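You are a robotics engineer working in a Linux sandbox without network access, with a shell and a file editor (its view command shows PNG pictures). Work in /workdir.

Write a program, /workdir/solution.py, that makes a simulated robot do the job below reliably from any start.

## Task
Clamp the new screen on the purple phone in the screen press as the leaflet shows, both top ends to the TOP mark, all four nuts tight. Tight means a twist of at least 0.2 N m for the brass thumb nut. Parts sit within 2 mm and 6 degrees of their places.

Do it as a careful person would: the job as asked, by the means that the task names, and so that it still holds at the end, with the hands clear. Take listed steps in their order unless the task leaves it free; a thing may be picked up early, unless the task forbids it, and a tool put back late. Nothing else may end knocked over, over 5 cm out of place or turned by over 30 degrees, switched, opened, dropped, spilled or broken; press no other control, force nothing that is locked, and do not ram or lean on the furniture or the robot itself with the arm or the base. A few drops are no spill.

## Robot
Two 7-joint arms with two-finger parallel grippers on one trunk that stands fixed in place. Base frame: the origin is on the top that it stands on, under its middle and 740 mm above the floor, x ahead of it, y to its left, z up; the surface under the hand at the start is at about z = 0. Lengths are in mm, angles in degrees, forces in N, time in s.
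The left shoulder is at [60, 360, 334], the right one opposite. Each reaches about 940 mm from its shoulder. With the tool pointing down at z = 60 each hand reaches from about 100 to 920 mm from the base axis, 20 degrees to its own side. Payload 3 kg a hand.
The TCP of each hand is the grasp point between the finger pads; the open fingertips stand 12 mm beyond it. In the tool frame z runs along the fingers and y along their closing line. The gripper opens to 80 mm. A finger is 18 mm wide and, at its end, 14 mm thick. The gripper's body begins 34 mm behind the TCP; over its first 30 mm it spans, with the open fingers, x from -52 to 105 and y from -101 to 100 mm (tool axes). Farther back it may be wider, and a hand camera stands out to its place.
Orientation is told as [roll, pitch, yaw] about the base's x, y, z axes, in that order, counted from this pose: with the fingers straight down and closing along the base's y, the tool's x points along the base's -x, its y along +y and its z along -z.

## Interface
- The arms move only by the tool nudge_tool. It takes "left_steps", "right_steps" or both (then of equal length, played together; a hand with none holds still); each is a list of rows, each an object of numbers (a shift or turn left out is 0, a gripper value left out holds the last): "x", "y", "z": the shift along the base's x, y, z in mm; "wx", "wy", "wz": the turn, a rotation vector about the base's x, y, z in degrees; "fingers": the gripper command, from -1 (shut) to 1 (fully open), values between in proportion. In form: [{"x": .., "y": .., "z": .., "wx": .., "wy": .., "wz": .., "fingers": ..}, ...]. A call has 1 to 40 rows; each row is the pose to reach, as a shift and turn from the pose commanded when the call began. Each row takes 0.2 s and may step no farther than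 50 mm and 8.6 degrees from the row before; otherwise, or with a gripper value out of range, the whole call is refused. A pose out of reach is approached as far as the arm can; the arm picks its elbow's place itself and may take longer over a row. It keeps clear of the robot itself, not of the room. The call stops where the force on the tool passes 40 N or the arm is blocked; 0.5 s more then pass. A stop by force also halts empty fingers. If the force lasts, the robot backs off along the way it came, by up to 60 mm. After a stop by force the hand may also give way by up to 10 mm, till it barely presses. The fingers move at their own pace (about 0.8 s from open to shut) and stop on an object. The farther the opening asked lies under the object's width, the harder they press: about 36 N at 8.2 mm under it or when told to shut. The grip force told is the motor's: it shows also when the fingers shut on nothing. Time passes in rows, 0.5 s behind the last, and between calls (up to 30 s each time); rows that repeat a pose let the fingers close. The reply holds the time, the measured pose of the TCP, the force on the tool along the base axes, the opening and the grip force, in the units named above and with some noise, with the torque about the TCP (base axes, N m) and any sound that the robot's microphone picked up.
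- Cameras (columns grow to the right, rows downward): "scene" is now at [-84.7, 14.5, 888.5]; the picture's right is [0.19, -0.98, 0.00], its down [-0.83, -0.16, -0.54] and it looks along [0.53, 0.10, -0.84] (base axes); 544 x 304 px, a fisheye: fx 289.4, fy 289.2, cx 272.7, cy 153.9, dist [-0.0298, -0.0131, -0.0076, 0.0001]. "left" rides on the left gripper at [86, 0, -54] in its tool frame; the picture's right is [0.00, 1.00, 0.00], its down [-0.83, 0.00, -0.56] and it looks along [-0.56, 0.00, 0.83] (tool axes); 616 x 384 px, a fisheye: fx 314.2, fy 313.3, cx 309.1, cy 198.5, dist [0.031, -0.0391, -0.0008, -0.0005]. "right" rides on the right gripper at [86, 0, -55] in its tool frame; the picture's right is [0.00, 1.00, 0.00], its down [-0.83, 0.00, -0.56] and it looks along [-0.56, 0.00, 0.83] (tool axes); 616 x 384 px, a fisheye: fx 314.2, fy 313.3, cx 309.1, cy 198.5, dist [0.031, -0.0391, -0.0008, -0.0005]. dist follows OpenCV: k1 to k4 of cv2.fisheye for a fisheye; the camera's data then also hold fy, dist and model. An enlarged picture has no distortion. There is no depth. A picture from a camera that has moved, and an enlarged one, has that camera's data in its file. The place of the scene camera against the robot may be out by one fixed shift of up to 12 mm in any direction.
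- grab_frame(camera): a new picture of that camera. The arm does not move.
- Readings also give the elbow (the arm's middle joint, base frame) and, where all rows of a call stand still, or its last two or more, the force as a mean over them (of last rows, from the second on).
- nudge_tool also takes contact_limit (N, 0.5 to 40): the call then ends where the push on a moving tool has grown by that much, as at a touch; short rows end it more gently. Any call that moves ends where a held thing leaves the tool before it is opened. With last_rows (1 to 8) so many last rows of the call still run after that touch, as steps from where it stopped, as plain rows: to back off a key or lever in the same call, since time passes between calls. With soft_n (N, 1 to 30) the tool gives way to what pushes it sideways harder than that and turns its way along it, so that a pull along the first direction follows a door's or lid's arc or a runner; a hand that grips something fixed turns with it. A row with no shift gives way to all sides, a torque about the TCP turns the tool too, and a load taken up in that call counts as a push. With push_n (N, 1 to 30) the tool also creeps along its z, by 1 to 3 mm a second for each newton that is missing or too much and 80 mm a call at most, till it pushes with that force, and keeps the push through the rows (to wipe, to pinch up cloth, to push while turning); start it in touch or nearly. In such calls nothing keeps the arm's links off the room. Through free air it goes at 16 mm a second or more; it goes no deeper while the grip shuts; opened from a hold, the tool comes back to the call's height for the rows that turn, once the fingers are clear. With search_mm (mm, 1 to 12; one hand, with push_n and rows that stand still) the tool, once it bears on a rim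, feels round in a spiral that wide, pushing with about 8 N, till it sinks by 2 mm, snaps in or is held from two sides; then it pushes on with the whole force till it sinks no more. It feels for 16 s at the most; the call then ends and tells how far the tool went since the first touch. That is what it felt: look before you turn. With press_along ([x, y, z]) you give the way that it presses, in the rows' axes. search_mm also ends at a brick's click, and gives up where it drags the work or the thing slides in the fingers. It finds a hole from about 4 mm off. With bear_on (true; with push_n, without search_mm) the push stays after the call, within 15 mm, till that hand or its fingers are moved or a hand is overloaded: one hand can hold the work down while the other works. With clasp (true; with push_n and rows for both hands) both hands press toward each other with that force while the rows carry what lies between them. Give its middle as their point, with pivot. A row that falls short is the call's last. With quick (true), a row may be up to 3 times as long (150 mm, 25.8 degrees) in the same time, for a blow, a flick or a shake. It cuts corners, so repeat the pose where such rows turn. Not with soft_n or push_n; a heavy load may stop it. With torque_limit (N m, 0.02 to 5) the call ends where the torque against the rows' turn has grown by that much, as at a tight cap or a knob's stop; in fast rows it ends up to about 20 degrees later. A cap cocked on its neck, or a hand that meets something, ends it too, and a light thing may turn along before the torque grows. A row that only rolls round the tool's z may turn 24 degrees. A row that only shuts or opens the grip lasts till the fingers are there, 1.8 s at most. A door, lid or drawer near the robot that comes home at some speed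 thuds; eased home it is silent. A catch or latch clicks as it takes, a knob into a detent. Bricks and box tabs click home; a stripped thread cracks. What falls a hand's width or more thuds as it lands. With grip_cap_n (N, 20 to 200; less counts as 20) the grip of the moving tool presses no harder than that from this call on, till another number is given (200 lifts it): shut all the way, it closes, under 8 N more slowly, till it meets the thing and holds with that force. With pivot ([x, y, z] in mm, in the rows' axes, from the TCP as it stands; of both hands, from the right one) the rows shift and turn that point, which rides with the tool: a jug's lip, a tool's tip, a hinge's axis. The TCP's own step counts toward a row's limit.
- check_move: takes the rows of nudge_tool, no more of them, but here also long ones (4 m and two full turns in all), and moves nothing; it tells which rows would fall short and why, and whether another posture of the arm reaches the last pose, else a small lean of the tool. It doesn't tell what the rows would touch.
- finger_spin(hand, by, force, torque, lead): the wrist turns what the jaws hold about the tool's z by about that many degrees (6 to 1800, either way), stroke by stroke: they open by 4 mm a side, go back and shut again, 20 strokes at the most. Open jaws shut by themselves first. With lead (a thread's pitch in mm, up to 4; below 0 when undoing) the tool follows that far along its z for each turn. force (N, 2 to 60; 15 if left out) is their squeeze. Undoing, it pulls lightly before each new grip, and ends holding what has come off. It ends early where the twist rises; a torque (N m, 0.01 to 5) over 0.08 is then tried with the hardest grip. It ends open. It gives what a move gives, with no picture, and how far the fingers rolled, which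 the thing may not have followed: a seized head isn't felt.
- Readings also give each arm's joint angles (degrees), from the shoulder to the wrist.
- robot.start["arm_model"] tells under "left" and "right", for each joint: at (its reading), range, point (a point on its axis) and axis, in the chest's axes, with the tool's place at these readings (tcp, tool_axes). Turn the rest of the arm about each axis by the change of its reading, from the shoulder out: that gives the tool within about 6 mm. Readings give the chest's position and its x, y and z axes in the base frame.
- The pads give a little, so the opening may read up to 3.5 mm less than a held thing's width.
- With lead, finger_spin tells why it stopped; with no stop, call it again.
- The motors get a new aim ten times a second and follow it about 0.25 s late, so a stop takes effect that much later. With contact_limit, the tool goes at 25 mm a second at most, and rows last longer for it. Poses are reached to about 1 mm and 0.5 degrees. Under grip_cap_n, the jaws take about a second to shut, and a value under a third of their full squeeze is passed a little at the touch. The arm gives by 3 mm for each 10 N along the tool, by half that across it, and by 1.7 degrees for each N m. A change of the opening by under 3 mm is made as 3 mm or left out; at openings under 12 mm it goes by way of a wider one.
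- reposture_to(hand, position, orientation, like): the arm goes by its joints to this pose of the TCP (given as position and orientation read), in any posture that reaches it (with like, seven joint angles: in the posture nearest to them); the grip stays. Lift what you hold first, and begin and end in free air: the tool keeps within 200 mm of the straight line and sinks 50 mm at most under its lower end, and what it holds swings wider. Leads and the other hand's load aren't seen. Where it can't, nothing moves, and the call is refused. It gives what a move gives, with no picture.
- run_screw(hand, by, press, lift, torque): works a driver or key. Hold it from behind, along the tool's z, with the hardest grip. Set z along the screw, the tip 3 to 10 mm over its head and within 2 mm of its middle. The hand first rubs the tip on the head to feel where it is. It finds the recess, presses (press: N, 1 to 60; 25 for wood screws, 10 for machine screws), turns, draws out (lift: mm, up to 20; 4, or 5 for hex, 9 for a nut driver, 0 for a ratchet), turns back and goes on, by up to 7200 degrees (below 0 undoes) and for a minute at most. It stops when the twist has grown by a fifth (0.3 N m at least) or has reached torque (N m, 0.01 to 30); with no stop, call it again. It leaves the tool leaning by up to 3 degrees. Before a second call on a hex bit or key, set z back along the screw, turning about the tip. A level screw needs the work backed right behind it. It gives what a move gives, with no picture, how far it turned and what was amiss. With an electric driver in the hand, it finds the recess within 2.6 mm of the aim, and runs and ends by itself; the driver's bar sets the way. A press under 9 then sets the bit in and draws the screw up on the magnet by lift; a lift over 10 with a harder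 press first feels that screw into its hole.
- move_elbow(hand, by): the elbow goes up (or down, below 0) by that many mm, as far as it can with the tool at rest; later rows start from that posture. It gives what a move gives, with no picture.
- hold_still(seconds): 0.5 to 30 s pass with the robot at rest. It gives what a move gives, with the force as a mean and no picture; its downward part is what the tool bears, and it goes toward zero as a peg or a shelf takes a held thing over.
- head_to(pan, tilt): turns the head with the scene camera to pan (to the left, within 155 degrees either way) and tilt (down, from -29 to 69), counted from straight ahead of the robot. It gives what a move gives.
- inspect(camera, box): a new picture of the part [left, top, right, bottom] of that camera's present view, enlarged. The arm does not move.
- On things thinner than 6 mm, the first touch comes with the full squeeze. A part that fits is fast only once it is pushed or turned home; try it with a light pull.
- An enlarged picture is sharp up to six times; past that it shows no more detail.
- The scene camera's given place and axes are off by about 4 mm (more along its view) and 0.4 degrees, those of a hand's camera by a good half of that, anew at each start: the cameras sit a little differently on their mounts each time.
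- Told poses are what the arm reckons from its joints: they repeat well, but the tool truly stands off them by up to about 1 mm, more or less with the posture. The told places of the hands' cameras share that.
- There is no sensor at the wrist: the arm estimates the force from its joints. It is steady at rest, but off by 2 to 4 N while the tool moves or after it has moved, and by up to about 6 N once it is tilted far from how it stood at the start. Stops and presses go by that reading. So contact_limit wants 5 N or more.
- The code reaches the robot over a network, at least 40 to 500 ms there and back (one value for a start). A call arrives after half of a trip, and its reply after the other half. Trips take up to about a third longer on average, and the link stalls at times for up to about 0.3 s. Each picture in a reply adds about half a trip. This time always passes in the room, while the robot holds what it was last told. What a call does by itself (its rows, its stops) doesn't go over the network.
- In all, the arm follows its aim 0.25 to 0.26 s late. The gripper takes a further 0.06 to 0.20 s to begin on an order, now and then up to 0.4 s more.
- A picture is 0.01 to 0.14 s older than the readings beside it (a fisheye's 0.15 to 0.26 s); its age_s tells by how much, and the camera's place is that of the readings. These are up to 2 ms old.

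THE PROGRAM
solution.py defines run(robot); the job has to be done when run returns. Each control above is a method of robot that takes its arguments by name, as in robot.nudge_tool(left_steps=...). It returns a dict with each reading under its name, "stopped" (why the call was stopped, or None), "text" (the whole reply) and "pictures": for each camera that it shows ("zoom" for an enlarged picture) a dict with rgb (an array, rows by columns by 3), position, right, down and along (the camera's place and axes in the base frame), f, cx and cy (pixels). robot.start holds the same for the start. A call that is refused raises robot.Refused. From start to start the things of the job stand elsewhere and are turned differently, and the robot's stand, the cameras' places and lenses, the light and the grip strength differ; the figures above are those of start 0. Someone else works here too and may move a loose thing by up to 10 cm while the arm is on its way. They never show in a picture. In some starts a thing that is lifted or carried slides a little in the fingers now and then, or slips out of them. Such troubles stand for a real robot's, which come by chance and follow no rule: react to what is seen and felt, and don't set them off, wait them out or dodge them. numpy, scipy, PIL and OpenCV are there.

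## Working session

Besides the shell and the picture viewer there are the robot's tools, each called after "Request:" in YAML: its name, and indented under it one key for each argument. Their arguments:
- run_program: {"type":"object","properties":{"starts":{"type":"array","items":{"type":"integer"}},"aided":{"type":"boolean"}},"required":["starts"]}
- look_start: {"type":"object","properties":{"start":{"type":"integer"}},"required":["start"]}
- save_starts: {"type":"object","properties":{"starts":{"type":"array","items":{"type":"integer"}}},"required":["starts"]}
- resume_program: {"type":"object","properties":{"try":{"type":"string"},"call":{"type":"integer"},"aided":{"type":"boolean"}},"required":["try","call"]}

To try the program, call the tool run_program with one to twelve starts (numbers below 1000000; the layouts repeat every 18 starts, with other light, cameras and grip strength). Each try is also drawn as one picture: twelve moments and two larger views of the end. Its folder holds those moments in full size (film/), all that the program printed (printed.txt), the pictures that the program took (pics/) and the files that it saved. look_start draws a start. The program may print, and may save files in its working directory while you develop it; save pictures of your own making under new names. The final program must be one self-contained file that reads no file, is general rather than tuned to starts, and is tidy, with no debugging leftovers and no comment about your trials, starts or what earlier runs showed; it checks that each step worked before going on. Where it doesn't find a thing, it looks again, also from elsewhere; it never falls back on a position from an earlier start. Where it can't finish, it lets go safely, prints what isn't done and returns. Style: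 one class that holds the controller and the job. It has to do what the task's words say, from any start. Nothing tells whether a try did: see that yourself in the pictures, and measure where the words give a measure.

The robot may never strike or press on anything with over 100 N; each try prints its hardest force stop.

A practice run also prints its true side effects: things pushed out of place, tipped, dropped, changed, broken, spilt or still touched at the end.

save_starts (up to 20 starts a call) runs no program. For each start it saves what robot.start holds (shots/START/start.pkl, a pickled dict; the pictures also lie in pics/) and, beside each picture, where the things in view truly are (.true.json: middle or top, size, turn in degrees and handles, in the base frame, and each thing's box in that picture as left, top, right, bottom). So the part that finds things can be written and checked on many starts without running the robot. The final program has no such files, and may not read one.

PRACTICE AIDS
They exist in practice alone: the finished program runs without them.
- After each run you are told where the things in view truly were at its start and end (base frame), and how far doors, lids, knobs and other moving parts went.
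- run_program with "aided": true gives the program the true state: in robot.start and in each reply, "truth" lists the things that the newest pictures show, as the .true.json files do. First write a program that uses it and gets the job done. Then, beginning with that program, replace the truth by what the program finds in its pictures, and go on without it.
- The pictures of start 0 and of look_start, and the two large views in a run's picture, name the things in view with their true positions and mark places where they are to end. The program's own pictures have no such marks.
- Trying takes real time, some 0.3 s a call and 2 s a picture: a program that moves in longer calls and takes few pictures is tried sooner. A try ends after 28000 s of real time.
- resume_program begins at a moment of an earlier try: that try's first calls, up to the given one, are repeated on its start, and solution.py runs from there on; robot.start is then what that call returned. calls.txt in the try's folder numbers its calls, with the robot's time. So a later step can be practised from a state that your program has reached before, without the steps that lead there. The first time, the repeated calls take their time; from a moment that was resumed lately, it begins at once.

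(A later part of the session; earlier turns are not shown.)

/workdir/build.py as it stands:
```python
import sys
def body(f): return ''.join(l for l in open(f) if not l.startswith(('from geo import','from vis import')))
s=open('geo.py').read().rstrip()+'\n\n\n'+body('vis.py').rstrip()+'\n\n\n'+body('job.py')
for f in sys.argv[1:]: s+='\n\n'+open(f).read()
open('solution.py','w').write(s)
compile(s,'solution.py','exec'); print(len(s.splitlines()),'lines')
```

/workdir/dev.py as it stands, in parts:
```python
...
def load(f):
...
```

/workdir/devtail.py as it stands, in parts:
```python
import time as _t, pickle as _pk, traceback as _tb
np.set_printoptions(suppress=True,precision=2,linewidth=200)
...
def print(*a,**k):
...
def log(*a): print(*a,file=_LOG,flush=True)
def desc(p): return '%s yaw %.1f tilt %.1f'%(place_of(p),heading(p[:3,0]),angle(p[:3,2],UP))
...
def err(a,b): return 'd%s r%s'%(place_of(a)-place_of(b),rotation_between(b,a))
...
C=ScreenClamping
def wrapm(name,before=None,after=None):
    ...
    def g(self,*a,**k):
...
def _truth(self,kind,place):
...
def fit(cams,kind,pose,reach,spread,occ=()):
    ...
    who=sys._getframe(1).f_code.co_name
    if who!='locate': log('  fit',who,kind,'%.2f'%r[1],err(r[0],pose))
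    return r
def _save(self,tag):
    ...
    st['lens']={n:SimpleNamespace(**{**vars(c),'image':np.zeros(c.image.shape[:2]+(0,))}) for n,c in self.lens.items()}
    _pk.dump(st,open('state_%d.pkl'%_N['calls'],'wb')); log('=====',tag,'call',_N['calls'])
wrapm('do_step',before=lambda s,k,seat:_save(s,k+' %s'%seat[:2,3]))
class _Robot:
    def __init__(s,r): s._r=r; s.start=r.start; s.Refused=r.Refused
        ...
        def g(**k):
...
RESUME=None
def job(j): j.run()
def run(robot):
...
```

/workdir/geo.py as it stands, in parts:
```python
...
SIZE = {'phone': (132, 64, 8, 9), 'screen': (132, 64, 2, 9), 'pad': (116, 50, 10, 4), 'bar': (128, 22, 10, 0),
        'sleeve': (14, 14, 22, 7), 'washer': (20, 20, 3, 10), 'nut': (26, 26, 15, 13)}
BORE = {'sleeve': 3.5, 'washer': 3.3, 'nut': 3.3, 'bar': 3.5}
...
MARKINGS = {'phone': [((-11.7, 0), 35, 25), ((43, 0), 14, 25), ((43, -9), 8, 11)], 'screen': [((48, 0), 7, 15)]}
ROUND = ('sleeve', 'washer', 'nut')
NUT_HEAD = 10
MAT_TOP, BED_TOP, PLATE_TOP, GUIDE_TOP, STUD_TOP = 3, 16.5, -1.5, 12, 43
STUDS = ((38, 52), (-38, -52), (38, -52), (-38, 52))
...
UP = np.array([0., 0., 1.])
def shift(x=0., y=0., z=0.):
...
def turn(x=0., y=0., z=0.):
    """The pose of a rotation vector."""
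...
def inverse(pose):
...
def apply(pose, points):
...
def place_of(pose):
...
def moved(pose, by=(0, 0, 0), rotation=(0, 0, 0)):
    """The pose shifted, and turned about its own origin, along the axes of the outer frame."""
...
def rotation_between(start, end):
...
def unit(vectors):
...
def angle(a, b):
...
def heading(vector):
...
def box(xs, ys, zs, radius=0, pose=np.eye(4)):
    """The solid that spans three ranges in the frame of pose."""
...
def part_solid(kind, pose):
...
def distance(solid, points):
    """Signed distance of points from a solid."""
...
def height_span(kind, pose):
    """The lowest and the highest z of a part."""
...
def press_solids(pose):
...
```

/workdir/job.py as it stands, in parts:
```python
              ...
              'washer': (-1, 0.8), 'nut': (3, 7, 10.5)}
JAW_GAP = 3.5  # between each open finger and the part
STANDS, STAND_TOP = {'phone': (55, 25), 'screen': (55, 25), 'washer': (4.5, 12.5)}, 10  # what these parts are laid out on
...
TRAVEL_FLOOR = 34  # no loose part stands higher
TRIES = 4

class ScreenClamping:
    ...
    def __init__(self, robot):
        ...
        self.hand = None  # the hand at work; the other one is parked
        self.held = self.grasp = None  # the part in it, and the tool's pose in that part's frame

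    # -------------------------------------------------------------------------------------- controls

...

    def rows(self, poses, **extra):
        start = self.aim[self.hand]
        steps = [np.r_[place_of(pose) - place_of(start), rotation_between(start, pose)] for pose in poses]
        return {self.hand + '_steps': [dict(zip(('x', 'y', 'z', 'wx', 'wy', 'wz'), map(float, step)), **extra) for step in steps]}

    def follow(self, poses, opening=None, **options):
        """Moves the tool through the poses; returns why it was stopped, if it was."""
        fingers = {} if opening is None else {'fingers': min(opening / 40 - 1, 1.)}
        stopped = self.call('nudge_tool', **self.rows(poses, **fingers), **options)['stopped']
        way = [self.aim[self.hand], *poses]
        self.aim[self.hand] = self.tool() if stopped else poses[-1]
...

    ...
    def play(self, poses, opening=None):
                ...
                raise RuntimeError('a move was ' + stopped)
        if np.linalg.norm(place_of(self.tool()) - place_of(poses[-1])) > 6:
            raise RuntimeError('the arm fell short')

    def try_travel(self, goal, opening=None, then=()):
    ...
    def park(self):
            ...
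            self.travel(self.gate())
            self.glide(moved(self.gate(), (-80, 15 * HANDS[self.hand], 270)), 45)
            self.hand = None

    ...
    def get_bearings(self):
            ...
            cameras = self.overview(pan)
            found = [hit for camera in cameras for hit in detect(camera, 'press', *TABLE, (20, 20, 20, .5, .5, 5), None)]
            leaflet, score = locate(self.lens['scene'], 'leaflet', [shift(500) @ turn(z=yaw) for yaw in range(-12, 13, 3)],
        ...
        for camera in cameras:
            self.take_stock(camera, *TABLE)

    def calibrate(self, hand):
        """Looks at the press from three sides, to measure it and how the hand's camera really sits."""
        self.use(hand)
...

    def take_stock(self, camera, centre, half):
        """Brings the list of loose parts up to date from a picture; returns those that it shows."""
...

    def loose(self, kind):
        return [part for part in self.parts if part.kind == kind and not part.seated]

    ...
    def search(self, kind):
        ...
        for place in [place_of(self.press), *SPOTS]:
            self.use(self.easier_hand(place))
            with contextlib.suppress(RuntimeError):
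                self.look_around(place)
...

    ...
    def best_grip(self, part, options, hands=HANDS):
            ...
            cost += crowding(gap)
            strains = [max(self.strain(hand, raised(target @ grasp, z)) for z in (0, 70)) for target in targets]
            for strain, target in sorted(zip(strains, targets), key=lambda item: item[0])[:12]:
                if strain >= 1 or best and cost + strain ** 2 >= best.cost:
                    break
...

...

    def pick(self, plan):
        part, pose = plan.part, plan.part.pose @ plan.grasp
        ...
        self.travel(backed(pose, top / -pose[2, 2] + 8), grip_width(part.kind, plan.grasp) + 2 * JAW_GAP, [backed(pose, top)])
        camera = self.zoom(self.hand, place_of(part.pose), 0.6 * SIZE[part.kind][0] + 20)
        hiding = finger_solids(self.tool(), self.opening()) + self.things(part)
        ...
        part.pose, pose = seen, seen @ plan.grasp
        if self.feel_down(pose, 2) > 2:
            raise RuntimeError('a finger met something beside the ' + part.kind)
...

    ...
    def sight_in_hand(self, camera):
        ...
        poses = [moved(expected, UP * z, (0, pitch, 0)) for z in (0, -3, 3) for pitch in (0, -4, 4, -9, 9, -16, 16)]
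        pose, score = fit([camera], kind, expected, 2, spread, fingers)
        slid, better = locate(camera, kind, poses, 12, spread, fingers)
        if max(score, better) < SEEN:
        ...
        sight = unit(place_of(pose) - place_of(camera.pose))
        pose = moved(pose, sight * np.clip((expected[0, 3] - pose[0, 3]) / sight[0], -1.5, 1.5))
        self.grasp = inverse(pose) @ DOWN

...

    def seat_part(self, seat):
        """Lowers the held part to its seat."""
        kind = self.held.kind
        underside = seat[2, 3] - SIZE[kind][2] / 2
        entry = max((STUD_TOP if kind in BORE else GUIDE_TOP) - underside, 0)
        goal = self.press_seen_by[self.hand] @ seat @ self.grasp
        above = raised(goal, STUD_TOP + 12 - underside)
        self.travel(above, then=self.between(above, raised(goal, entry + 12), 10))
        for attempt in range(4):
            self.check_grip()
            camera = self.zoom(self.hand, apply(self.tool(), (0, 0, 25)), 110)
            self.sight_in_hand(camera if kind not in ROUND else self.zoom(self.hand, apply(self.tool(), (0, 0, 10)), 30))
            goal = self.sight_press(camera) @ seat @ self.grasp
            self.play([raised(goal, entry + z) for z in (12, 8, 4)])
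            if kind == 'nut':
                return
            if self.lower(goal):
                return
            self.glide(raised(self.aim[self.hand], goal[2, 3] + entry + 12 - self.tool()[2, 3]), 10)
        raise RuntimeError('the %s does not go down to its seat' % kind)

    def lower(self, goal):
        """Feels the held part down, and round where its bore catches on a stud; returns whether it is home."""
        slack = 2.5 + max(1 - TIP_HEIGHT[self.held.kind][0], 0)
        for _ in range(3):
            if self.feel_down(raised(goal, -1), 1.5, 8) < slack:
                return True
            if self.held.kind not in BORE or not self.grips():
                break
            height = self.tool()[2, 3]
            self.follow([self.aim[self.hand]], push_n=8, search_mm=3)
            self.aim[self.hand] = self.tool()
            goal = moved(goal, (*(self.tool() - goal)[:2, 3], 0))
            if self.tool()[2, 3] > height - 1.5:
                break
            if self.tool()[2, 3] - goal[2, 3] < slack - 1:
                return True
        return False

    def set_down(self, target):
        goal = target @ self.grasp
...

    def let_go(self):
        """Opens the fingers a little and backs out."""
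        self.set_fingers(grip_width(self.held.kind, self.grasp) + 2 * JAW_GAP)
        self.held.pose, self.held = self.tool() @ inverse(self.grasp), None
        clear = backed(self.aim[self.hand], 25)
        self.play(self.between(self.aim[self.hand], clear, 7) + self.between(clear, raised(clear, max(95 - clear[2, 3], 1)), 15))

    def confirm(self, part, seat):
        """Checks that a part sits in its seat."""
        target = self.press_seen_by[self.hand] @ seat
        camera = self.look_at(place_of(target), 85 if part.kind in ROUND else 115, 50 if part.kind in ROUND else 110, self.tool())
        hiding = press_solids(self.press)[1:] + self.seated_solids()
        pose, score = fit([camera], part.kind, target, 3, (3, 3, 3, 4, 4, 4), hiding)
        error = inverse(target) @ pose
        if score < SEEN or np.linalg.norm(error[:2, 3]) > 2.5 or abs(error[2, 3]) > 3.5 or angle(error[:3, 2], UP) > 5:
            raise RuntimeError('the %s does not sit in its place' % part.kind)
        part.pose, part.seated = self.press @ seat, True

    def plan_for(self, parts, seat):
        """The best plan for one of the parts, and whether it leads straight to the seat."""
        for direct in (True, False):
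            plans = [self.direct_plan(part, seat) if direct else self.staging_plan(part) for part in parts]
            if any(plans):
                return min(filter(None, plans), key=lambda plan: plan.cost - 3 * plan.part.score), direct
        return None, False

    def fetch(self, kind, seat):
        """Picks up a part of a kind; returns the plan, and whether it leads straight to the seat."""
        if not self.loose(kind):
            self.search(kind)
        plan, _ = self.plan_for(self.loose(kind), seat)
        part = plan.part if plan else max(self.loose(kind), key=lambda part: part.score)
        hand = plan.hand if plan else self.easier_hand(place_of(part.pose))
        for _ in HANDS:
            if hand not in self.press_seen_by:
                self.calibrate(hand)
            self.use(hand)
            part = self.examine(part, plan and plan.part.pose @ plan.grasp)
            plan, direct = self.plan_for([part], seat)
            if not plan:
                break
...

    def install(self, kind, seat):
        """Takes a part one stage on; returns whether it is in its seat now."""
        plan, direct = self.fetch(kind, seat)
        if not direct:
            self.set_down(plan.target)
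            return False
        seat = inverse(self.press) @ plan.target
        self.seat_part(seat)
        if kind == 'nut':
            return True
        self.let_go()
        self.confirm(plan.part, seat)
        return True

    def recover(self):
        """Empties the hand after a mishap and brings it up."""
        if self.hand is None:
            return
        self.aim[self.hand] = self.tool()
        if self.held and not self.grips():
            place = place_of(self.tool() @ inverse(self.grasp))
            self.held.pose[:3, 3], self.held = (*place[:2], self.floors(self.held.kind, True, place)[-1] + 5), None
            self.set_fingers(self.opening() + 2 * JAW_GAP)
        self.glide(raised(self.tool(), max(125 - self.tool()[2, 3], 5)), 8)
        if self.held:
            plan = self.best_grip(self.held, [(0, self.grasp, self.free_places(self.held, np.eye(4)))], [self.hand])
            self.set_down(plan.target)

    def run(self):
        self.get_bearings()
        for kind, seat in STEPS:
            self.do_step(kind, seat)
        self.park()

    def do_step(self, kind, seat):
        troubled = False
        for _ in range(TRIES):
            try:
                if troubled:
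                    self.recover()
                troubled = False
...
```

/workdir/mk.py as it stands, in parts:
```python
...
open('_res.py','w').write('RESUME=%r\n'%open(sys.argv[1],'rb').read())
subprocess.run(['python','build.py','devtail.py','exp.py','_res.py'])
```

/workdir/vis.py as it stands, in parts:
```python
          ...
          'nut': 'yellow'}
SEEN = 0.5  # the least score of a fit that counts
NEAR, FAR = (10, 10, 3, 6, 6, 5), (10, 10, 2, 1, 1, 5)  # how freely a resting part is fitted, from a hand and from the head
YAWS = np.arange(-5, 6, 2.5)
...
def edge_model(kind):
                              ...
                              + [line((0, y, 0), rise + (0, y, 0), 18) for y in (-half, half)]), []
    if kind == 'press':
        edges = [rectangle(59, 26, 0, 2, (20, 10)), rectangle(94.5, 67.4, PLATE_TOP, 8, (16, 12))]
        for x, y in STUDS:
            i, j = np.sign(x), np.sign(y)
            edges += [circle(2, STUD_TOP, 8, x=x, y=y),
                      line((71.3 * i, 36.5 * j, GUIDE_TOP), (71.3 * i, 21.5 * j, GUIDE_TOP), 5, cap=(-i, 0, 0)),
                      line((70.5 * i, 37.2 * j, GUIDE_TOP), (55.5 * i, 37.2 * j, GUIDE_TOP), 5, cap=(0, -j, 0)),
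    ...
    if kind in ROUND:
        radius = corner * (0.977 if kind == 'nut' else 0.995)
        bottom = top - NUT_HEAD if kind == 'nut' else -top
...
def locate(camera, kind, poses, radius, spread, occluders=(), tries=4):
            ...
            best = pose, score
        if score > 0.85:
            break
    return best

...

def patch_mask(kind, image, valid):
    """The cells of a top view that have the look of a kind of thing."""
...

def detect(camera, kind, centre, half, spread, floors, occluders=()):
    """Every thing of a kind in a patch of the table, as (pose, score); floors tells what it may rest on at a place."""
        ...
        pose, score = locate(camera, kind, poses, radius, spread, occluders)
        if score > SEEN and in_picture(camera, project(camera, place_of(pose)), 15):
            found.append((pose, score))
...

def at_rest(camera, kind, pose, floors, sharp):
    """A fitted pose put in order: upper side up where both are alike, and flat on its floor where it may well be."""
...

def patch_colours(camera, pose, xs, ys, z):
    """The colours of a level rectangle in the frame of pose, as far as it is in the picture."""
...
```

Request:
resume_program:
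  try: "015_start10"
  call: 351
  aided: true

```text
start 10: the program ran to its end; ended at 718 s after 15 calls; force stops 0; side effects: none; picture: runs/016_start10/film.png
truly, at the start (base frame, mm): purple phone body middle [273.0, 220.0, 14.0], turned -88.0 degrees; replacement screen middle [358.0, 220.0, 11.0], turned -92.0 degrees; yellow pressure pad middle [485.0, 257.0, 8.0], turned 158.0 degrees; red clamp bar middle [303.0, -165.0, 8.0], turned -90.0 degrees; red clamp bar middle [303.0, -220.0, 8.0], turned -88.0 degrees; white stop sleeve middle [474.0, 13.0, 14.0], turned 114.0 degrees; thick washer middle [268.0, -280.0, 12.0], turned -90.0 degrees; white stop sleeve middle [434.0, 156.0, 14.0], turned -15.0 degrees; thick washer middle [268.0, -325.0, 12.0], turned -90.0 degrees; white stop sleeve middle [403.0, -128.0, 14.0], turned -113.0 degrees; thick washer middle [328.0, -280.0, 12.0], turned -90.0 degrees; white stop sleeve middle [412.0, 22.0, 14.0], turned -80.0 degrees; thick washer middle [328.0, -325.0, 12.0], turned -90.0 degrees; brass thumb nut middle [472.0, 68.0, 11.0], turned -31.0 degrees; brass thumb nut middle [443.0, -215.0, 11.0], turned 134.0 degrees; brass thumb nut middle [213.0, -314.0, 9.0], turned -137.0 degrees
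truly, at the end (base frame, mm): purple phone body middle [313.0, -14.0, 21.0], turned -90.0 degrees; replacement screen middle [313.0, -14.0, 26.0], turned -90.0 degrees; yellow pressure pad middle [313.0, -15.0, 32.0], turned 90.0 degrees; red clamp bar middle [313.0, -53.0, 42.0], turned 90.0 degrees; red clamp bar middle [314.0, 24.0, 42.0], turned 90.0 degrees; white stop sleeve middle [261.0, 24.0, 26.0], turned -67.0 degrees; thick washer middle [261.0, -53.0, 49.0], turned -114.0 degrees; white stop sleeve middle [366.0, -53.0, 26.0], turned -20.0 degrees; white stop sleeve middle [365.0, 23.0, 26.0], turned -113.0 degrees; thick washer middle [365.0, -53.0, 49.0], turned -90.0 degrees; white stop sleeve middle [261.0, -53.0, 26.0], turned -80.0 degrees; thick washer middle [365.0, 23.0, 49.0], turned -90.0 degrees; brass thumb nut middle [365.0, -53.0, 57.0], turned -57.0 degrees; brass thumb nut middle [443.0, -215.0, 11.0], turned 134.0 degrees; brass thumb nut middle [213.0, -314.0, 9.0], turned -137.0 degrees; brass thumb nut middle [496.0, -259.0, 11.0], turned -141.0 degrees
calls {'calls': 15, 'pics': 8} cpu 1 real 341
```

```bash
cd /workdir && grep -v inspect runs/016_start10/log.txt | cut -c1-420
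```

```text
   TRUTH [('brass thumb nut', [365.0, -52.0, 70.0], -31.0, 0)]
   #2 t521 nudge_tool l {'contact_limit': 6} p[365.4, -52.8, 72.0] o[-0.1, 0.0, -0.1] F[-1.2, 0.5, 2.6] w24.0 g23 el[262, 275, 576] q7=82 q4=132 STOP stopped in row 11 (left hand): F changed by as much as was asked; the commanded pose now l
FELT d[ 0.11 -0.04  6.36] r[ 0.18 -0.01  0.01]
   TRUTH [('brass thumb nut', [365.0, -53.0, 64.0], -28.0, 0)]
   #4 t524 nudge_tool l {'push_n': 4} p[365.3, -52.5, 71.6] o[0.0, -0.4, -90.1] F[-1.0, -0.4, 2.9] w23.5 g22 el[298, 310, 552] q7=-0 q4=130
   TRUTH [('brass thumb nut', [365.0, -53.0, 63.0], -113.0, 0)]
   #6 t526 nudge_tool l {'push_n': 4} p[365.4, -53.0, 71.1] o[0.3, 0.1, 179.9] F[0.2, 1.4, 2.7] w23.5 g23 el[327, 341, 521] q7=-85 q4=129
   TRUTH [('brass thumb nut', [365.0, -53.0, 63.0], 157.0, 0)]
   #8 t576 finger_spin l {'hand': 'left', 'by': 720, 'force': 15, 'torque': 0.3, 'lead': 1} p[365.4, -52.8, 69.9] o[0.8, -0.4, 179.5] F[-0.4, 0.5, 1.3] w37.8 g0 el[283, 294, 564] q7=-95 q4=131
      TEXT ['fingers rolled: 720.0', 'strokes: 6']
   TRUTH [('brass thumb nut', [365.0, -53.0, 61.0], 157.0, 0)]
   #10 t627 finger_spin l {'hand': 'left', 'by': 720, 'force': 15, 'torque': 0.3, 'lead': 1} p[364.7, -52.6, 67.9] o[1.1, -0.4, 178.7] F[-1.0, 0.6, 2.0] w37.8 g0 el[273, 283, 570] q7=-98 q4=132
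      TEXT ['fingers rolled: 720.0', 'strokes: 6']
   TRUTH [('brass thumb nut', [365.0, -53.0, 59.0], 156.0, 0)]
   #12 t684 finger_spin l {'hand': 'left', 'by': 720, 'force': 15, 'torque': 0.3, 'lead': 1} p[365.1, -52.4, 66.5] o[0.9, -0.4, -166.5] F[0.1, 0.6, 1.7] w37.5 g0 el[264, 273, 574] q7=-85 q4=132 STOP the twist at the wrist rose to the torque asked for
      TEXT ['fingers rolled: 573.0', 'strokes: 7', 'stopped: the twist at the wrist rose to the torque asked for']
   TRUTH [('brass thumb nut', [365.0, -53.0, 57.0], -55.0, 0)]
   #14 t718 finger_spin l {'hand': 'left', 'by': 720, 'force': 15, 'torque': 0.3, 'lead': 1} p[364.7, -52.5, 66.4] o[-0.4, -0.7, -80.5] F[0.1, -0.6, 1.1] w37.8 g0 el[226, 239, 588] q7=-11 q4=134 STOP the twist at the wrist rose to the torque asked for
      TEXT ['fingers rolled: 149.0', 'strokes: 5', 'stopped: the twist at the wrist rose to the torque asked for']
   TRUTH [('brass thumb nut', [365.0, -53.0, 57.0], -57.0, 0)]
PRINT calls {'calls': 15, 'pics': 8} cpu 1 real 341
```

```bash
cd /workdir; cat > exp.py <<'EOF'
def job(j):
    def T():
        j.zoom(j.hand, apply(j.tool(), (0, 0, 15)), 40)
        log('   TRUTH',[(t['name'],t['centre'],t['yaw'],t['tilt']) for t in j.reading.get('truth',[]) if 'nut' in t['name'] and t['centre'][2]>30])
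    p=j.aim[j.hand]@shift(z=15)@turn(y=5)@shift(z=-15)
    j.play([raised(p,4),p])
    j.feel_down(raised(p,-13),1,6); T()
    for k in range(3):
        r=j.call('finger_spin',hand=j.hand,by=360 if k==0 else 1800,force=15,torque=0.3,lead=1); T()
        log({k:v for k,v in r.items() if not k.startswith(('left','right','chest','text','truth','pict'))})
        if r['stopped']: break
    j.aim[j.hand]=j.tool()
    part,j.held=j.held,None
    j.play([raised(j.aim[j.hand],z) for z in (10,25,40)])
    j.confirm(part,STEPS[13][1])
EOF
python mk.py runs/015_start10/state_351.pkl
```

```text
1414 lines
```

Request:
resume_program:
  try: "015_start10"
  call: 351
  aided: true

```text
start 10: the program ran to its end; ended at 683 s after 13 calls; force stops 0; side effects: none; picture: runs/017_start10/film.png
truly, at the start (base frame, mm): purple phone body middle [273.0, 220.0, 14.0], turned -88.0 degrees; replacement screen middle [358.0, 220.0, 11.0], turned -92.0 degrees; yellow pressure pad middle [485.0, 257.0, 8.0], turned 158.0 degrees; red clamp bar middle [303.0, -165.0, 8.0], turned -90.0 degrees; red clamp bar middle [303.0, -220.0, 8.0], turned -88.0 degrees; white stop sleeve middle [474.0, 13.0, 14.0], turned 114.0 degrees; thick washer middle [268.0, -280.0, 12.0], turned -90.0 degrees; white stop sleeve middle [434.0, 156.0, 14.0], turned -15.0 degrees; thick washer middle [268.0, -325.0, 12.0], turned -90.0 degrees; white stop sleeve middle [403.0, -128.0, 14.0], turned -113.0 degrees; thick washer middle [328.0, -280.0, 12.0], turned -90.0 degrees; white stop sleeve middle [412.0, 22.0, 14.0], turned -80.0 degrees; thick washer middle [328.0, -325.0, 12.0], turned -90.0 degrees; brass thumb nut middle [472.0, 68.0, 11.0], turned -31.0 degrees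; brass thumb nut middle [443.0, -215.0, 11.0], turned 134.0 degrees; brass thumb nut middle [213.0, -314.0, 9.0], turned -137.0 degrees
truly, at the end (base frame, mm): purple phone body middle [314.0, -14.0, 21.0], turned -90.0 degrees; replacement screen middle [313.0, -14.0, 26.0], turned -90.0 degrees; yellow pressure pad middle [313.0, -14.0, 32.0], turned 90.0 degrees; red clamp bar middle [314.0, -53.0, 42.0], turned 90.0 degrees; red clamp bar middle [314.0, 24.0, 42.0], turned 90.0 degrees; white stop sleeve middle [262.0, 23.0, 26.0], turned -67.0 degrees; thick washer middle [262.0, -53.0, 49.0], turned -114.0 degrees; white stop sleeve middle [366.0, -53.0, 26.0], turned -20.0 degrees; thick washer middle [261.0, 23.0, 49.0], turned -89.0 degrees; white stop sleeve middle [365.0, 23.0, 26.0], turned -113.0 degrees; thick washer middle [365.0, -53.0, 49.0], turned -89.0 degrees; white stop sleeve middle [261.0, -53.0, 26.0], turned -80.0 degrees; thick washer middle [365.0, 23.0, 49.0], turned -90.0 degrees; brass thumb nut middle [365.0, -52.0, 58.0], turned -39.0 degrees; brass thumb nut middle [443.0, -215.0, 11.0], turned 134.0 degrees; brass thumb nut middle [213.0, -314.0, 9.0], turned -137.0 degrees
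calls {'calls': 13, 'pics': 5} cpu 1 real 325
```

```bash
cd /workdir && grep -v inspect runs/017_start10/log.txt | cut -c1-300
```

```text
   #1 t520 nudge_tool l  p[365.9, -52.7, 78.3] o[-0.1, 4.9, 0.0] F[0.4, 0.1, 1.4] w24.5 g23 el[274, 289, 571] q7=76 q4=130
   #2 t522 nudge_tool l {'contact_limit': 6} p[366.3, -52.7, 72.1] o[-0.1, 4.8, 0.0] F[1.5, 0.9, 3.1] w23.5 g22 el[276, 286, 567] q7=76 q4=130 STOP stopped in row 10 (left hand): F changed by as much as was asked; the commanded pose now l
FELT d[-0.3   0.07  6.52] r[ 0.18 -0.21  0.12]
   TRUTH [('brass thumb nut', [366.0, -53.0, 64.0], -22.0, 0)]
   #4 t542 finger_spin l {'hand': 'left', 'by': 360, 'force': 15, 'torque': 0.3, 'lead': 1} p[365.4, -52.8, 71.9] o[-0.1, -4.7, 179.9] F[-0.9, -1.2, 2.0] w37.8 g0 el[318, 329, 532] q7=-93 q4=128
      TEXT ['fingers rolled: 360.0', 'strokes: 3']
   TRUTH [('brass thumb nut', [366.0, -53.0, 63.0], -23.0, 0)]
{'stopped': None, 'time': 542.2, 'head pan, tilt': [0.0, 66.0], 'fingers rolled': 360.0, 'strokes': 3}
   #6 t606 finger_spin l {'hand': 'left', 'by': 1800, 'force': 15, 'torque': 0.3, 'lead': 1} p[366.0, -52.4, 72.4] o[4.9, 1.2, 79.4] F[0.1, 0.7, 2.4] w37.8 g0 el[327, 341, 521] q7=-192 q4=128
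      TEXT ['fingers rolled: 1000.0', 'strokes: 7']
   TRUTH [('brass thumb nut', [366.0, -53.0, 60.0], 57.0, 0)]
{'stopped': None, 'time': 605.8, 'head pan, tilt': [0.0, 66.0], 'fingers rolled': 1000.0, 'strokes': 7}
   #8 t680 finger_spin l {'hand': 'left', 'by': 1800, 'force': 15, 'torque': 0.3, 'lead': 1} p[365.6, -52.5, 75.8] o[0.9, -4.4, 162.5] F[0.0, 0.1, 2.3] w37.2 g0 el[284, 296, 563] q7=-118 q4=130 STOP the twist at the wrist rose to the torque asked for
      TEXT ['fingers rolled: 860.0', 'strokes: 7', 'stopped: the twist at the wrist rose to the torque asked for']
   TRUTH [('brass thumb nut', [365.0, -52.0, 58.0], -39.0, 0)]
{'stopped': 'the twist at the wrist rose to the torque asked for', 'time': 680.3, 'head pan, tilt': [0.0, 66.0], 'fingers rolled': 860.0, 'strokes': 7}
   #10 t682 nudge_tool l  p[364.7, -52.3, 115.4] o[0.9, -4.4, 162.5] F[-0.7, 0.2, 1.5] w37.2 g0 el[263, 309, 585] q7=-121 q4=131
   #12 t683 nudge_tool l  p[364.6, -51.5, 142.2] o[-0.3, -0.2, 164.8] F[0.7, 0.2, 0.5] w80.0 g0 el[233, 309, 606] q7=-118 q4=133
  fit confirm nut 0.92 d[0.25 0.16 0.64] r[-0.7   0.04 -0.  ]
PRINT calls {'calls': 13, 'pics': 5} cpu 1 real 325
```

```bash
cd /workdir && cat > rep.py <<'EOF'
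class F:
    def __init__(s,n): s.n=n; s.s=open(n).read()
    def __call__(s,a,b,n=1):
        assert s.s.count(a)==n,(s.s.count(a),a); s.s=s.s.replace(a,b); s.w()
    def between(s,a,b,new):
        assert s.s.count(a)==1,(s.s.count(a),a)
        i=s.s.index(a); j=s.s.index(b,i+1) if b else len(s.s); s.s=s.s[:i]+new+s.s[j:]; s.w()
    def w(s): open(s.n,'w').write(s.s)
EOF
python - <<'EOF'
from rep import F
j=F('job.py'); v=F('vis.py'); g=F('geo.py')
g("NUT_HEAD = 10\n","NUT_HEAD, THREAD_RUN, PITCH, TORQUE = 10, 6.3, 1, 0.3\n")
v("radius = corner * (0.977 if kind == 'nut' else 0.995)","radius = corner * {'nut': 0.98, 'sleeve': 1.005, 'washer': 0.995}[kind]")
v("        if score > 0.85:\n            break\n    return best","        if score > 0.92:\n            break\n    return best")
v("SEEN = 0.5  # the least score of a fit that counts\n","SEEN, SURE = 0.5, 0.66  # the least score of a fit that counts, and of one that is acted on\n")
v.between("def patch_mask(","def patch_mask(kind",'''def patch_mask(''') if 0 else None
v('''def patch_mask(kind, image, valid):''','''def leaning_poses(kind, eye, place, floor, yaws):
    """The ways in which a long part may lean on something, on the line of sight through place."""
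    leans = [(0, y) for y in (-26, -16, -8, 8, 16, 26)] + [(x, 0) for x in (-35, -18, 18, 35)]
    turns = [turn(z=yaw + way) @ turn(x, y) for yaw in yaws for x, y in leans for way in ((0, 180) if kind in MARKINGS else (0,))]
    return [shift(*drop_to(eye, place, floor + 4 - height_span(kind, pose)[0])) @ pose for pose in turns]


def find_part(camera, kind, place, radius, yaws, floors, occluders):
    """The best fit of a resting part near a place, and its score."""
    eye = place_of(camera.pose)
    near = eye[2] < 500
    best = locate(camera, kind, resting_poses(kind, eye, place, floors, yaws), radius, NEAR if near else FAR, occluders)
    if near and kind not in ROUND and best[1] < 0.82:
        wider = np.arange(min(yaws) - 5, max(yaws) + 6, 5)
        pose, _ = locate(camera, kind, leaning_poses(kind, eye, place, floors[0], wider), radius + 5, NEAR, occluders, 8)
        best = max(best, locate(camera, kind, [pose], 3, NEAR, occluders), key=lambda result: result[1])
    return best


def patch_mask(kind, image, valid):''')
v("def detect(camera, kind, centre, half, spread, floors, occluders=()):","def detect(camera, kind, centre, half, floors=None, occluders=()):")
v.between("        if kind == 'press':\n            poses, radius","        if score > SEEN and in_picture",'''        if kind == 'press':
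            pose, score = locate(camera, kind, [shift(*place) @ turn(z=yaw) for yaw in yaws], 10, (20, 20, 20, .5, .5, 5))
        else:
            radius = 10 + abs(max(sides) - SIZE[kind][0]) / 2
            pose, score = find_part(camera, kind, place, radius, yaws, floors(place), occluders)
''')
v.between("def at_rest(","def patch_colours",'''def on_floor(camera, kind, pose, floors, slack):
    """A pose laid flat on the nearest floor, if it lies that close to it."""
    heights = np.array(floors) + SIZE[kind][2] / 2
    z = heights[np.abs(heights - pose[2, 3]).argmin()]
    if abs(z - pose[2, 3]) > slack or angle(pose[:3, 2], UP) > slack + 0.5:
        return pose
    return moved(levelled(pose), drop_to(place_of(camera.pose), place_of(pose), z) - place_of(pose))


def at_rest(camera, kind, pose, floors, sharp):
    """A fitted pose put in order: upper side up where both are alike, and flat on its floor where it may well be."""
    if pose[2, 2] < 0 and (kind != 'nut' or not sharp):
        pose = pose @ turn(x=180)
    if kind in ROUND:
        tilt = angle(pose[:3, 2], UP)
        pose = shift(*pose[:3, 3]) @ turn(z=heading(pose[:3, 2])) @ turn(y=tilt * (tilt > 4))
    pose = on_floor(camera, kind, pose, floors, 2.5 if sharp else 25)
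    if kind in MARKINGS and green_share(camera, pose @ turn(z=180)) > green_share(camera, pose):
        pose = pose @ turn(z=180)
    return pose


''')

j("detect(camera, 'press', *TABLE, (20, 20, 20, .5, .5, 5), None)","detect(camera, 'press', *TABLE)")
j.between("    def rows(","    def follow(",'''    def rows(self, poses, **extra):
        start, rotation, rows = self.aim[self.hand], np.zeros(3), []
        for pose in poses:
            short = rotation_between(start, pose)
            rotation = min((short, short - 360 * unit(short)), key=lambda way: np.linalg.norm(way - rotation))
            step = map(float, (*place_of(pose) - place_of(start), *rotation))
            rows.append(dict(zip(('x', 'y', 'z', 'wx', 'wy', 'wz'), step), **extra))
        return {self.hand + '_steps': rows}

''')
j('''        if np.linalg.norm(place_of(self.tool()) - place_of(poses[-1])) > 6:
            raise RuntimeError('the arm fell short')
''','''        lag = place_of(self.tool()) - place_of(poses[-1])
        if np.linalg.norm(lag) > 6:
            raise RuntimeError('the arm fell short')
        if len(poses) > 3:  # after a longer free move the tool stands close to its aim, so the record of that is set right
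            self.aim[self.hand] = moved(poses[-1], 0.4 * lag, 0.4 * rotation_between(poses[-1], self.tool()))
''')
j('''            self.glide(moved(self.gate(), (-80, 15 * HANDS[self.hand], 270)), 45)
''','''            self.glide(PARKED[self.hand], 45)
''')
j('''JAW_GAP = 3.5''','''PARKED = {'left': tool_pose((380, 375, 600)), 'right': tool_pose((310, -520, 600), -30)}
JAW_GAP = 3.5''')
j.between("    def take_stock(","    def loose(",'''    def occluders(self, near):
        fingers = finger_solids(self.tool(), self.opening()) if near else []
        return [leaflet_solid(self.leaflet), *ROBOT_FEET, *press_solids(self.press)[1:], *self.seated_solids(), *fingers]

    def take_stock(self, camera, centre, half):
        """Brings the list of loose parts up to date from a picture; returns those that it shows."""
        near = place_of(camera.pose)[2] < 500
        occluders = self.occluders(near)
        for kind in ('phone', 'screen', 'pad', 'bar', 'nut', 'sleeve', 'washer'):
            if not self.wanted(kind):
                continue
            floors = functools.partial(self.floors, kind, near)
            bed = [box((-59, 59), (-26, 26), (-1, 0), 0, self.press)] * (kind in ('screen', 'washer'))
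            hits = detect(camera, kind, centre, half, floors, occluders + bed)
            for part in self.loose(kind) if near else ():
                place = place_of(part.pose)
                if in_view(camera, place, occluders):
                    part.score *= 0.7
                    if all(np.linalg.norm(place - place_of(pose)) > 4 or score < SURE for pose, score in hits):
                        hits.append(locate(camera, kind, [part.pose], 10, NEAR, occluders))
                        hits.append(find_part(camera, kind, place, 10, heading(part.pose[:3, 0]) + YAWS, floors(place), occluders))
            for pose, score in sorted(hits, key=lambda hit: hit[1]):
                if score > (SURE if near else SEEN):
                    self.note(kind, pose, score, camera)
            occluders += [part_solid(kind, part.pose) for part in self.loose(kind) if kind not in ROUND or part.camera is camera]
        return [part for part in self.parts if part.camera is camera]

    def note(self, kind, pose, score, camera):
        """Enters a sighting in the list of parts, which keeps the surest of each kind."""
        near = place_of(camera.pose)[2] < 500
        pose = at_rest(camera, kind, pose, self.floors(kind, near, place_of(pose)), near)
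        twins = [part for part in self.parts if part.kind == kind and np.linalg.norm((part.pose - pose)[:2, 3]) < 13]
        if any(twin.seated or twin.score > score and not near for twin in twins):
            return
        for twin in twins:
            self.forget(twin)
        self.parts.append(SimpleNamespace(kind=kind, pose=pose, score=score + 0.1 * near, seated=False, camera=camera))
        for part in sorted(self.loose(kind), key=lambda part: -part.score)[self.wanted(kind):]:
            self.forget(part)
        if near and kind in STANDS and abs(height_span(kind, pose)[0] - STAND_TOP) < 0.1:
            (x, y), foot = STANDS[kind], moved(self.press, (*(pose - self.press)[:2, 3], -BED_TOP))
            self.stands = [stand for stand in self.stands if np.linalg.norm((stand[0] - pose)[:2, 3]) > 15]
            self.stands.append(box((-x, x), (-y, y), (0, STAND_TOP), 0, foot))

    def wanted(self, kind):
        return sum(step[0] == kind for step in STEPS) - sum(part.kind == kind and part.seated for part in self.parts)

''')
j("return [part for part in self.parts if part.kind == kind and not part.seated]","return [part for part in self.parts if part.kind == kind and not part.seated and part is not self.held]")
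j('''            strains = [max(self.strain(hand, raised(target @ grasp, z)) for z in (0, 70)) for target in targets]
''','''            strains = [max(self.strain(hand, raised(target @ grasp, z)) for z in (0, 70))
                       + angle(target[:3, :3] @ grasp[:3, 0], part.pose[:3, :3] @ grasp[:3, 0]) / 1e4 for target in targets]
''')
j.between("        camera = self.zoom(self.hand, place_of(part.pose), 0.6","        if self.feel_down(pose, 2) > 2:",'''        pose = self.sight_again(part) @ plan.grasp
''')
j('''    def pick(self, plan):''','''    def sight_again(self, part):
        """Checks from just above a part that it still lies there, and measures it from both pictures."""
        kind, free = part.kind, 0.02 if part.kind in ROUND else 1.5
        camera = self.zoom(self.hand, place_of(part.pose), 0.6 * SIZE[kind][0] + 20)
        hiding = finger_solids(self.tool(), self.opening()) + self.things(part)
        pose, _ = fit([part.camera, camera], kind, part.pose, 3.5, (3, 3, 3, free, free, free), hiding)
        if fit([camera], kind, pose, 1.5, (1, 1, .3, .1, .1, .3), hiding)[1] < 0.45:
            raise RuntimeError('the %s has moved' % kind)
        part.pose = on_floor(part.camera, kind, pose, self.floors(kind, True, place_of(pose)), 2.5)
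        return part.pose

    def pick(self, plan):''')
j("        pose, score = fit([camera], kind, expected, 2, spread, fingers)\n","        pose, score = fit([camera], kind, expected, 2, (4, 2, 3, .2, .4 if kind in ROUND else 3, 1), fingers)\n")
j("/ sight[0], -1.5, 1.5))","/ sight[0], -2.5, 2.5))")
j.between("    def seat_part(","    def set_down(",'''    def seat_part(self, seat):
        """Lowers the held part to its seat."""
        kind = self.held.kind
        underside = seat[2, 3] - SIZE[kind][2] / 2
        entry = max((STUD_TOP if kind in BORE else GUIDE_TOP) - underside, 0)
        goal = self.press_seen_by[self.hand] @ seat @ self.grasp
        above = raised(goal, STUD_TOP + 12 - underside)
        self.travel(above, then=self.between(above, raised(goal, entry + 12), 10))
        for _ in range(4):
            self.check_grip()
            camera = self.zoom(self.hand, apply(self.tool(), (0, 0, 25)), 110)
            self.sight_in_hand(camera if kind not in ROUND else self.zoom(self.hand, apply(self.tool(), (0, 0, 10)), 30))
            target = self.sight_press(camera) @ seat
            self.play([raised(target @ self.grasp, entry + z) for z in (12, 8, 4)])
            if self.lower(target):
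                return
            self.glide(raised(self.aim[self.hand], (target @ self.grasp - self.tool())[2, 3] + entry + 12), 10)
        raise RuntimeError('the %s does not go down to its seat' % kind)

    def lower(self, target):
        """Feels the held part down, and round where its bore catches on a stud; returns whether it is home."""
        kind, goal = self.held.kind, target @ self.grasp
        tips = min(apply(goal, (x, 0, TIP))[2] for x in (-9, 9))
        home = goal[2, 3] + max(height_span(kind, target)[0] - tips, 0)  # the fingertips may land first
        for _ in range(3):
            self.feel_down(raised(goal, -1.5), 1.5, 8)
            self.check_grip()
            height = self.tool()[2, 3]
            if height < home + 1.6 or kind not in BORE:
                return height < home + 1.6
            self.follow([self.aim[self.hand]], push_n=8, search_mm=3)
            self.aim[self.hand] = self.tool()
            goal = moved(goal, (*(self.tool() - goal)[:2, 3], 0))
            if self.tool()[2, 3] < home + 2.3 or self.tool()[2, 3] > height - 1.5:
                break
        return self.tool()[2, 3] < home + 2.3

''')
j.between("    def let_go(","    def plan_for(",'''    def let_go(self):
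        self.set_fingers(grip_width(self.held.kind, self.grasp) + 2 * JAW_GAP)
        self.held.pose, self.held = self.tool() @ inverse(self.grasp), None
        self.back_out()

    def back_out(self):
        clear = backed(self.aim[self.hand], 25)
        self.play(self.between(self.aim[self.hand], clear, 7) + self.between(clear, raised(clear, max(95 - clear[2, 3], 1)), 15))

    def spin(self, seat, height):
        """Turns the nut between the fingers, which stands that high over its seat; returns whether it has become tight."""
        for _ in range(6):
            if not self.held:
                place = apply(self.press_seen_by[self.hand] @ seat, (0, 0, height + NUT_GRIP))
                self.feel_down(tool_pose(place, yaw_and_lean(self.tool())[0]), 2)
            self.held = None
            reply = self.call('finger_spin', hand=self.hand, by=720, force=15, torque=TORQUE, lead=PITCH)
            self.aim[self.hand] = self.tool()
            height = max(height - reply.get('fingers rolled', 0) / 360 * PITCH, 0)
            if reply['stopped']:
                break
        self.back_out()
        return 'torque asked' in (reply['stopped'] or '')

    def sight_seat(self, kind, seat, others):
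        """How a part lies against its seat (None where there is none), past the other seated parts."""
        target = self.press_seen_by[self.hand] @ seat
        camera = self.look_at(place_of(target), 85 if kind in ROUND else 115, 50 if kind in ROUND else 110, self.tool())
        if kind not in ROUND:
            target = self.sight_press(camera) @ seat
        hiding = press_solids(self.press)[1:] + [part_solid(part.kind, part.pose) for part in others]
        pose, score = max((fit([camera], kind, raised(target, z), 2.5, (2, 2, 2, 3, 3, 3), hiding)
                           for z in ((0, 3, 6) if kind == 'nut' else (0,))), key=lambda result: result[1])
        if score * min(1, 0.3 + colour_share(camera, kind, pose, hiding)) > SURE:
            return inverse(target) @ pose

    def confirm(self, kind, seat):
        """Looks whether a part sits in a seat, and enters it in the list if so."""
        error = self.sight_seat(kind, seat, [part for part in self.parts if part.seated])
        if error is None or angle(error[:3, 2], UP) > 5:
            return False
        aside, over = np.linalg.norm(error[:2, 3]), error[2, 3]
        if aside > (1.4 if kind == 'pad' else 2.5) or abs(heading(error[:3, 0])) > 3.5 or over > (THREAD_RUN + 2 if kind == 'nut' else 3):
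            return False
        pose = self.press @ seat
        self.parts = [part for part in self.parts if part.kind != kind or np.linalg.norm((part.pose - pose)[:2, 3]) > 13]
        self.parts.append(SimpleNamespace(kind=kind, pose=pose, score=1, seated=True, camera=None))
        return True

''')
j('''        for _ in HANDS:
            if hand not in self.press_seen_by:
                self.calibrate(hand)
            self.use(hand)
''','''        for _ in HANDS:
            self.use_calibrated(hand)
''')
j('''    def occluders(self, near):''','''    def use_calibrated(self, hand):
        if hand not in self.press_seen_by:
            self.calibrate(hand)
        self.use(hand)

    def occluders(self, near):''')
j("            self.use(self.easier_hand(place))\n","            self.use_calibrated(self.easier_hand(place))\n")
j.between("    def install(",None,'''    def install(self, kind, seat):
        """Takes a part one stage on; returns whether it is in its seat now."""
        if self.upset and self.hand and self.confirm(kind, seat):
            return True
        self.upset = False
        plan, direct = self.fetch(kind, seat)
        if not direct:
            self.set_down(plan.target)
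            return False
        seat = inverse(self.press) @ plan.target
        self.seat_part(raised(seat, THREAD_RUN * (kind == 'nut')))
        if kind == 'nut':
            plan.part.pose, self.upset = plan.target, True
            self.spin(seat, THREAD_RUN)
        else:
            self.let_go()
        if not self.confirm(kind, seat):
            print('the %s does not sit in its place yet' % kind)
            return False
        self.upset = False
        return True

    def tighten(self, seat):
        """Tries a nut once more; returns whether it is down and tight."""
        place = place_of(self.press @ seat)
        others = [part for part in self.parts if part.seated and np.linalg.norm(place_of(part.pose) - place) > 1]
        self.use_calibrated(self.easier_hand(place))
        before = self.sight_seat('nut', seat, others)
        if before is None:
            raise RuntimeError('a nut is not to be seen on its stud')
        height = before[2, 3] * (before[2, 3] > 1.5)
        over = tool_pose(apply(self.press_seen_by[self.hand] @ seat, (0, 0, 30 + NUT_GRIP)))
        over = moved(over, rotation=UP * self.arm_bearing(self.hand, over)[1])
        self.travel(over, 40, [raised(over, -10)])
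        return self.spin(seat, height) and height == 0

    def look_for_dropped(self, part):
        """Finds a part that has left the fingers at about its listed pose."""
        kind, place = part.kind, place_of(part.pose)
        self.forget(part)
        place[2] = self.floors(kind, True, place)[-1] + 5
        camera = self.look_at(place, 150, 150, self.tool())
        self.take_stock(camera, place, 190)
        yaws, occluders = heading(part.pose[:3, 0]) + np.arange(-30, 31, 5), self.occluders(True)
        for offset in sorted(itertools.product((-50, 0, 50), (-50, 0, 50), [0]), key=np.linalg.norm):
            if len(self.loose(kind)) == self.wanted(kind):
                break
            pose, score = find_part(camera, kind, place + offset, 27, yaws, self.floors(kind, True, place + offset), occluders)
            if score > 0.75:
                self.note(kind, pose, score, camera)

    def recover(self):
        """Empties the hand after a mishap and brings it up."""
        if self.hand is None:
            return
        self.aim[self.hand], dropped = self.tool(), None
        if self.held and not self.grips():
            dropped, self.held = self.held, None
            dropped.pose = self.tool() @ inverse(self.grasp)
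            self.set_fingers(self.opening() + 2 * JAW_GAP)
        self.glide(raised(self.tool(), max(125 - self.tool()[2, 3], 5)), 8)
        if dropped:
            self.upset = distance(press_solids(self.press)[0], place_of(dropped.pose) * (1, 1, 0)) < 20
            self.look_for_dropped(dropped)
        elif self.held:
            plan = self.best_grip(self.held, [(0, self.grasp, self.free_places(self.held, np.eye(4)))], [self.hand])
            if not plan:
                raise RuntimeError('there is no place to set the %s down' % self.held.kind)
            self.set_down(plan.target)

    def persist(self, action, *arguments):
        """Repeats an action till it reports success; returns whether it did."""
        troubled = False
        for _ in range(TRIES):
            try:
                if troubled:
                    self.recover()
                troubled = False
                if action(*arguments):
                    return True
            except (RuntimeError, self.robot.Refused) as trouble:
                print(trouble)
                troubled = True
        return False

    def agenda(self):
        return ([('find the press and the parts', self.get_bearings)]
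                + [('put a %s in place' % kind, self.install, kind, seat) for kind, seat in STEPS]
                + [('check that a nut is tight', self.tighten, seat) for kind, seat in STEPS if kind == 'nut'])

    def run(self):
        agenda = self.agenda()
        while agenda and self.persist(*agenda[0][1:]):
            agenda.pop(0)
        for action in [self.recover] * bool(agenda) + [self.park]:
            self.persist(lambda: action() or True)
        print('Not done: ' + '; '.join(item[0] for item in agenda) if agenda else 'The screen is clamped and all four nuts are tight.')


def run(robot):
    ScreenClamping(robot).run()
''')
j('''            self.take_stock(camera, *TABLE)

    def calibrate''','''            self.take_stock(camera, *TABLE)
        return True

    def calibrate''')
j('''        self.held = self.grasp = None  # the part in it, and the tool's pose in that part's frame
''','''        self.held = self.grasp = None  # the part in it, and the tool's pose in that part's frame
        self.upset = False  # whether a part may have come to lie in its seat unseen
''')
j("TRIES = 4","TRIES = 8")
j("JAW_GAP = 3.5 ","NUT_GRIP = 8.5  # the height of the TCP over the middle of a nut that it turns\nJAW_GAP = 3.5 ")

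d=F('devtail.py')
d.between("wrapm('do_step'","class _Robot","""wrapm('persist',before=lambda s,a,*r:_save(s,'%s %s'%(a.__name__,[x if isinstance(x,str) else x[:2,3] for x in r])))
wrapm('recover',before=lambda s:_save(s,'recover'))
wrapm('sight_seat',after=lambda s,r,dt,k,*a:log('SEAT',k,None if r is None else err(r,np.eye(4))))
wrapm('note',after=lambda s,r,dt,k,p,sc,c:sys._getframe(2).f_code.co_name=='look_for_dropped' and log('DROPPED',k,desc(p),sc,_truth(s,k,place_of(p))))
""")
d("import time as _t,","import sys, time as _t,")
d("    _pk.dump(st,","    for p in st['parts']: p.camera=None\n    _pk.dump(st,")
d("if who!='locate'","if who not in('locate','sight_seat')")
d("def job(j): j.run()","""SKIP=0
_agenda=C.agenda
C.agenda=lambda s:_agenda(s)[SKIP:]
def job(j): j.run()""")
EOF
echo "" > exp.py; python build.py devtail.py exp.py; python -c "import solution" && rm -f log.txt; python -m pyflakes solution.py 2>/dev/null | head
```

```text
1537 lines
```

```bash
cd /workdir && python - <<'EOF'
import pickle
s=pickle.load(open('shots/0/start.pkl','rb'))
for h in ('left','right'): print(h,s['arm_model'][h]['range'],s['arm_model'][h]['at'])
EOF
grep -h "q7=" runs/015_start*/log.txt | python -c "
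import sys,re,numpy as np
rows=[]
for l in sys.stdin:
    m=re.search(r' ([lr]) .*?p\[(.*?)\] o\[(.*?)\].*q7=(-?\d+)',l)
    if not m: continue
    h=m[1]; p=eval(m[2]); o=eval(m[3]); q=int(m[4]); s=1 if h=='l' else -1
    b=np.degrees(np.arctan2(p[1]-360*s,p[0]-60)); tw=(o[2]-(b-45*s)+180)%360-180
    rows.append((s,q-tw,tw))
r=np.array(rows)
for s in(1,-1): x=r[r[:,0]==s]; print(s,np.percentile(x[:,1],[0,5,25,50,75,95,100]).round(),x[:,2].min(),x[:,2].max())
"
```

```text
left [[-164.0, 164.0], [-99.0, 99.0], [-164.0, 164.0], [6.0, 174.0], [-164.0, 164.0], [-33.0, 179.0], [-209.0, 119.0]] [32.86, 11.83, 3.73, 116.78, -0.97, 51.37, 37.16]
right [[-164.0, 164.0], [-99.0, 99.0], [-164.0, 164.0], [6.0, 174.0], [-164.0, 164.0], [-33.0, 179.0], [-209.0, 119.0]] [-0.47, -20.29, 1.42, 148.31, 0.53, 51.99, 0.44]
1 [-42. -41. -27. -17. -11.   4.   7.] -108.68045939854471 104.43938266209966
-1 [-238. -220.  -13.   28.  141.  160.  177.] -101.7562047830643 96.94678649884946
```

```bash
cd /workdir && python - <<'EOF'
from rep import F
j=F('job.py')
j('''            height = max(height - reply.get''','''            self.unwind()
            height = max(height - reply.get''')
j('''    def spin(self, seat, height):''','''    def unwind(self):
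        """Rolls the open hand back from near the end of the wrist's range."""
        excess = HANDS[self.hand] * (self.reading[self.hand + '_joint angles'][6] + 45)
        if abs(excess) > 90:
            self.play([self.aim[self.hand] @ turn(z=roll) for roll in np.linspace(0, 0.6 * excess, 14)[1:]])

    def spin(self, seat, height):''')
EOF
python build.py devtail.py exp.py
cat > summ.py <<'EOF'
import sys,glob,re
for d in sorted(glob.glob('runs/%s_start*'%sys.argv[1]),key=lambda d:int(d.split('start')[1])):
    try: L=open(d+'/log.txt').read().split('\n')
    except Exception: print(d,'no log'); continue
    step='';out=[]
    for i,l in enumerate(L):
        if l.startswith('=====') and 'recover' not in l and 'lambda' not in l: step=re.sub(r"array|[\[\]\(\)' ]|install|\.",'',l[6:].replace(' call ','@'))
        if l.startswith('PRINT') and 'calls' not in l or 'Error' in l: out.append('  L%d %s: %s'%(i+1,step,l[6:100].replace('; the commanded pose','|').split('|')[0]))
    print(d.split('/')[1]); 
    prev=None
    for o in out:
        k=o.split(': ',1)[1]
        if k!=prev: print(o)
        prev=k
EOF
```

```text
1544 lines
```

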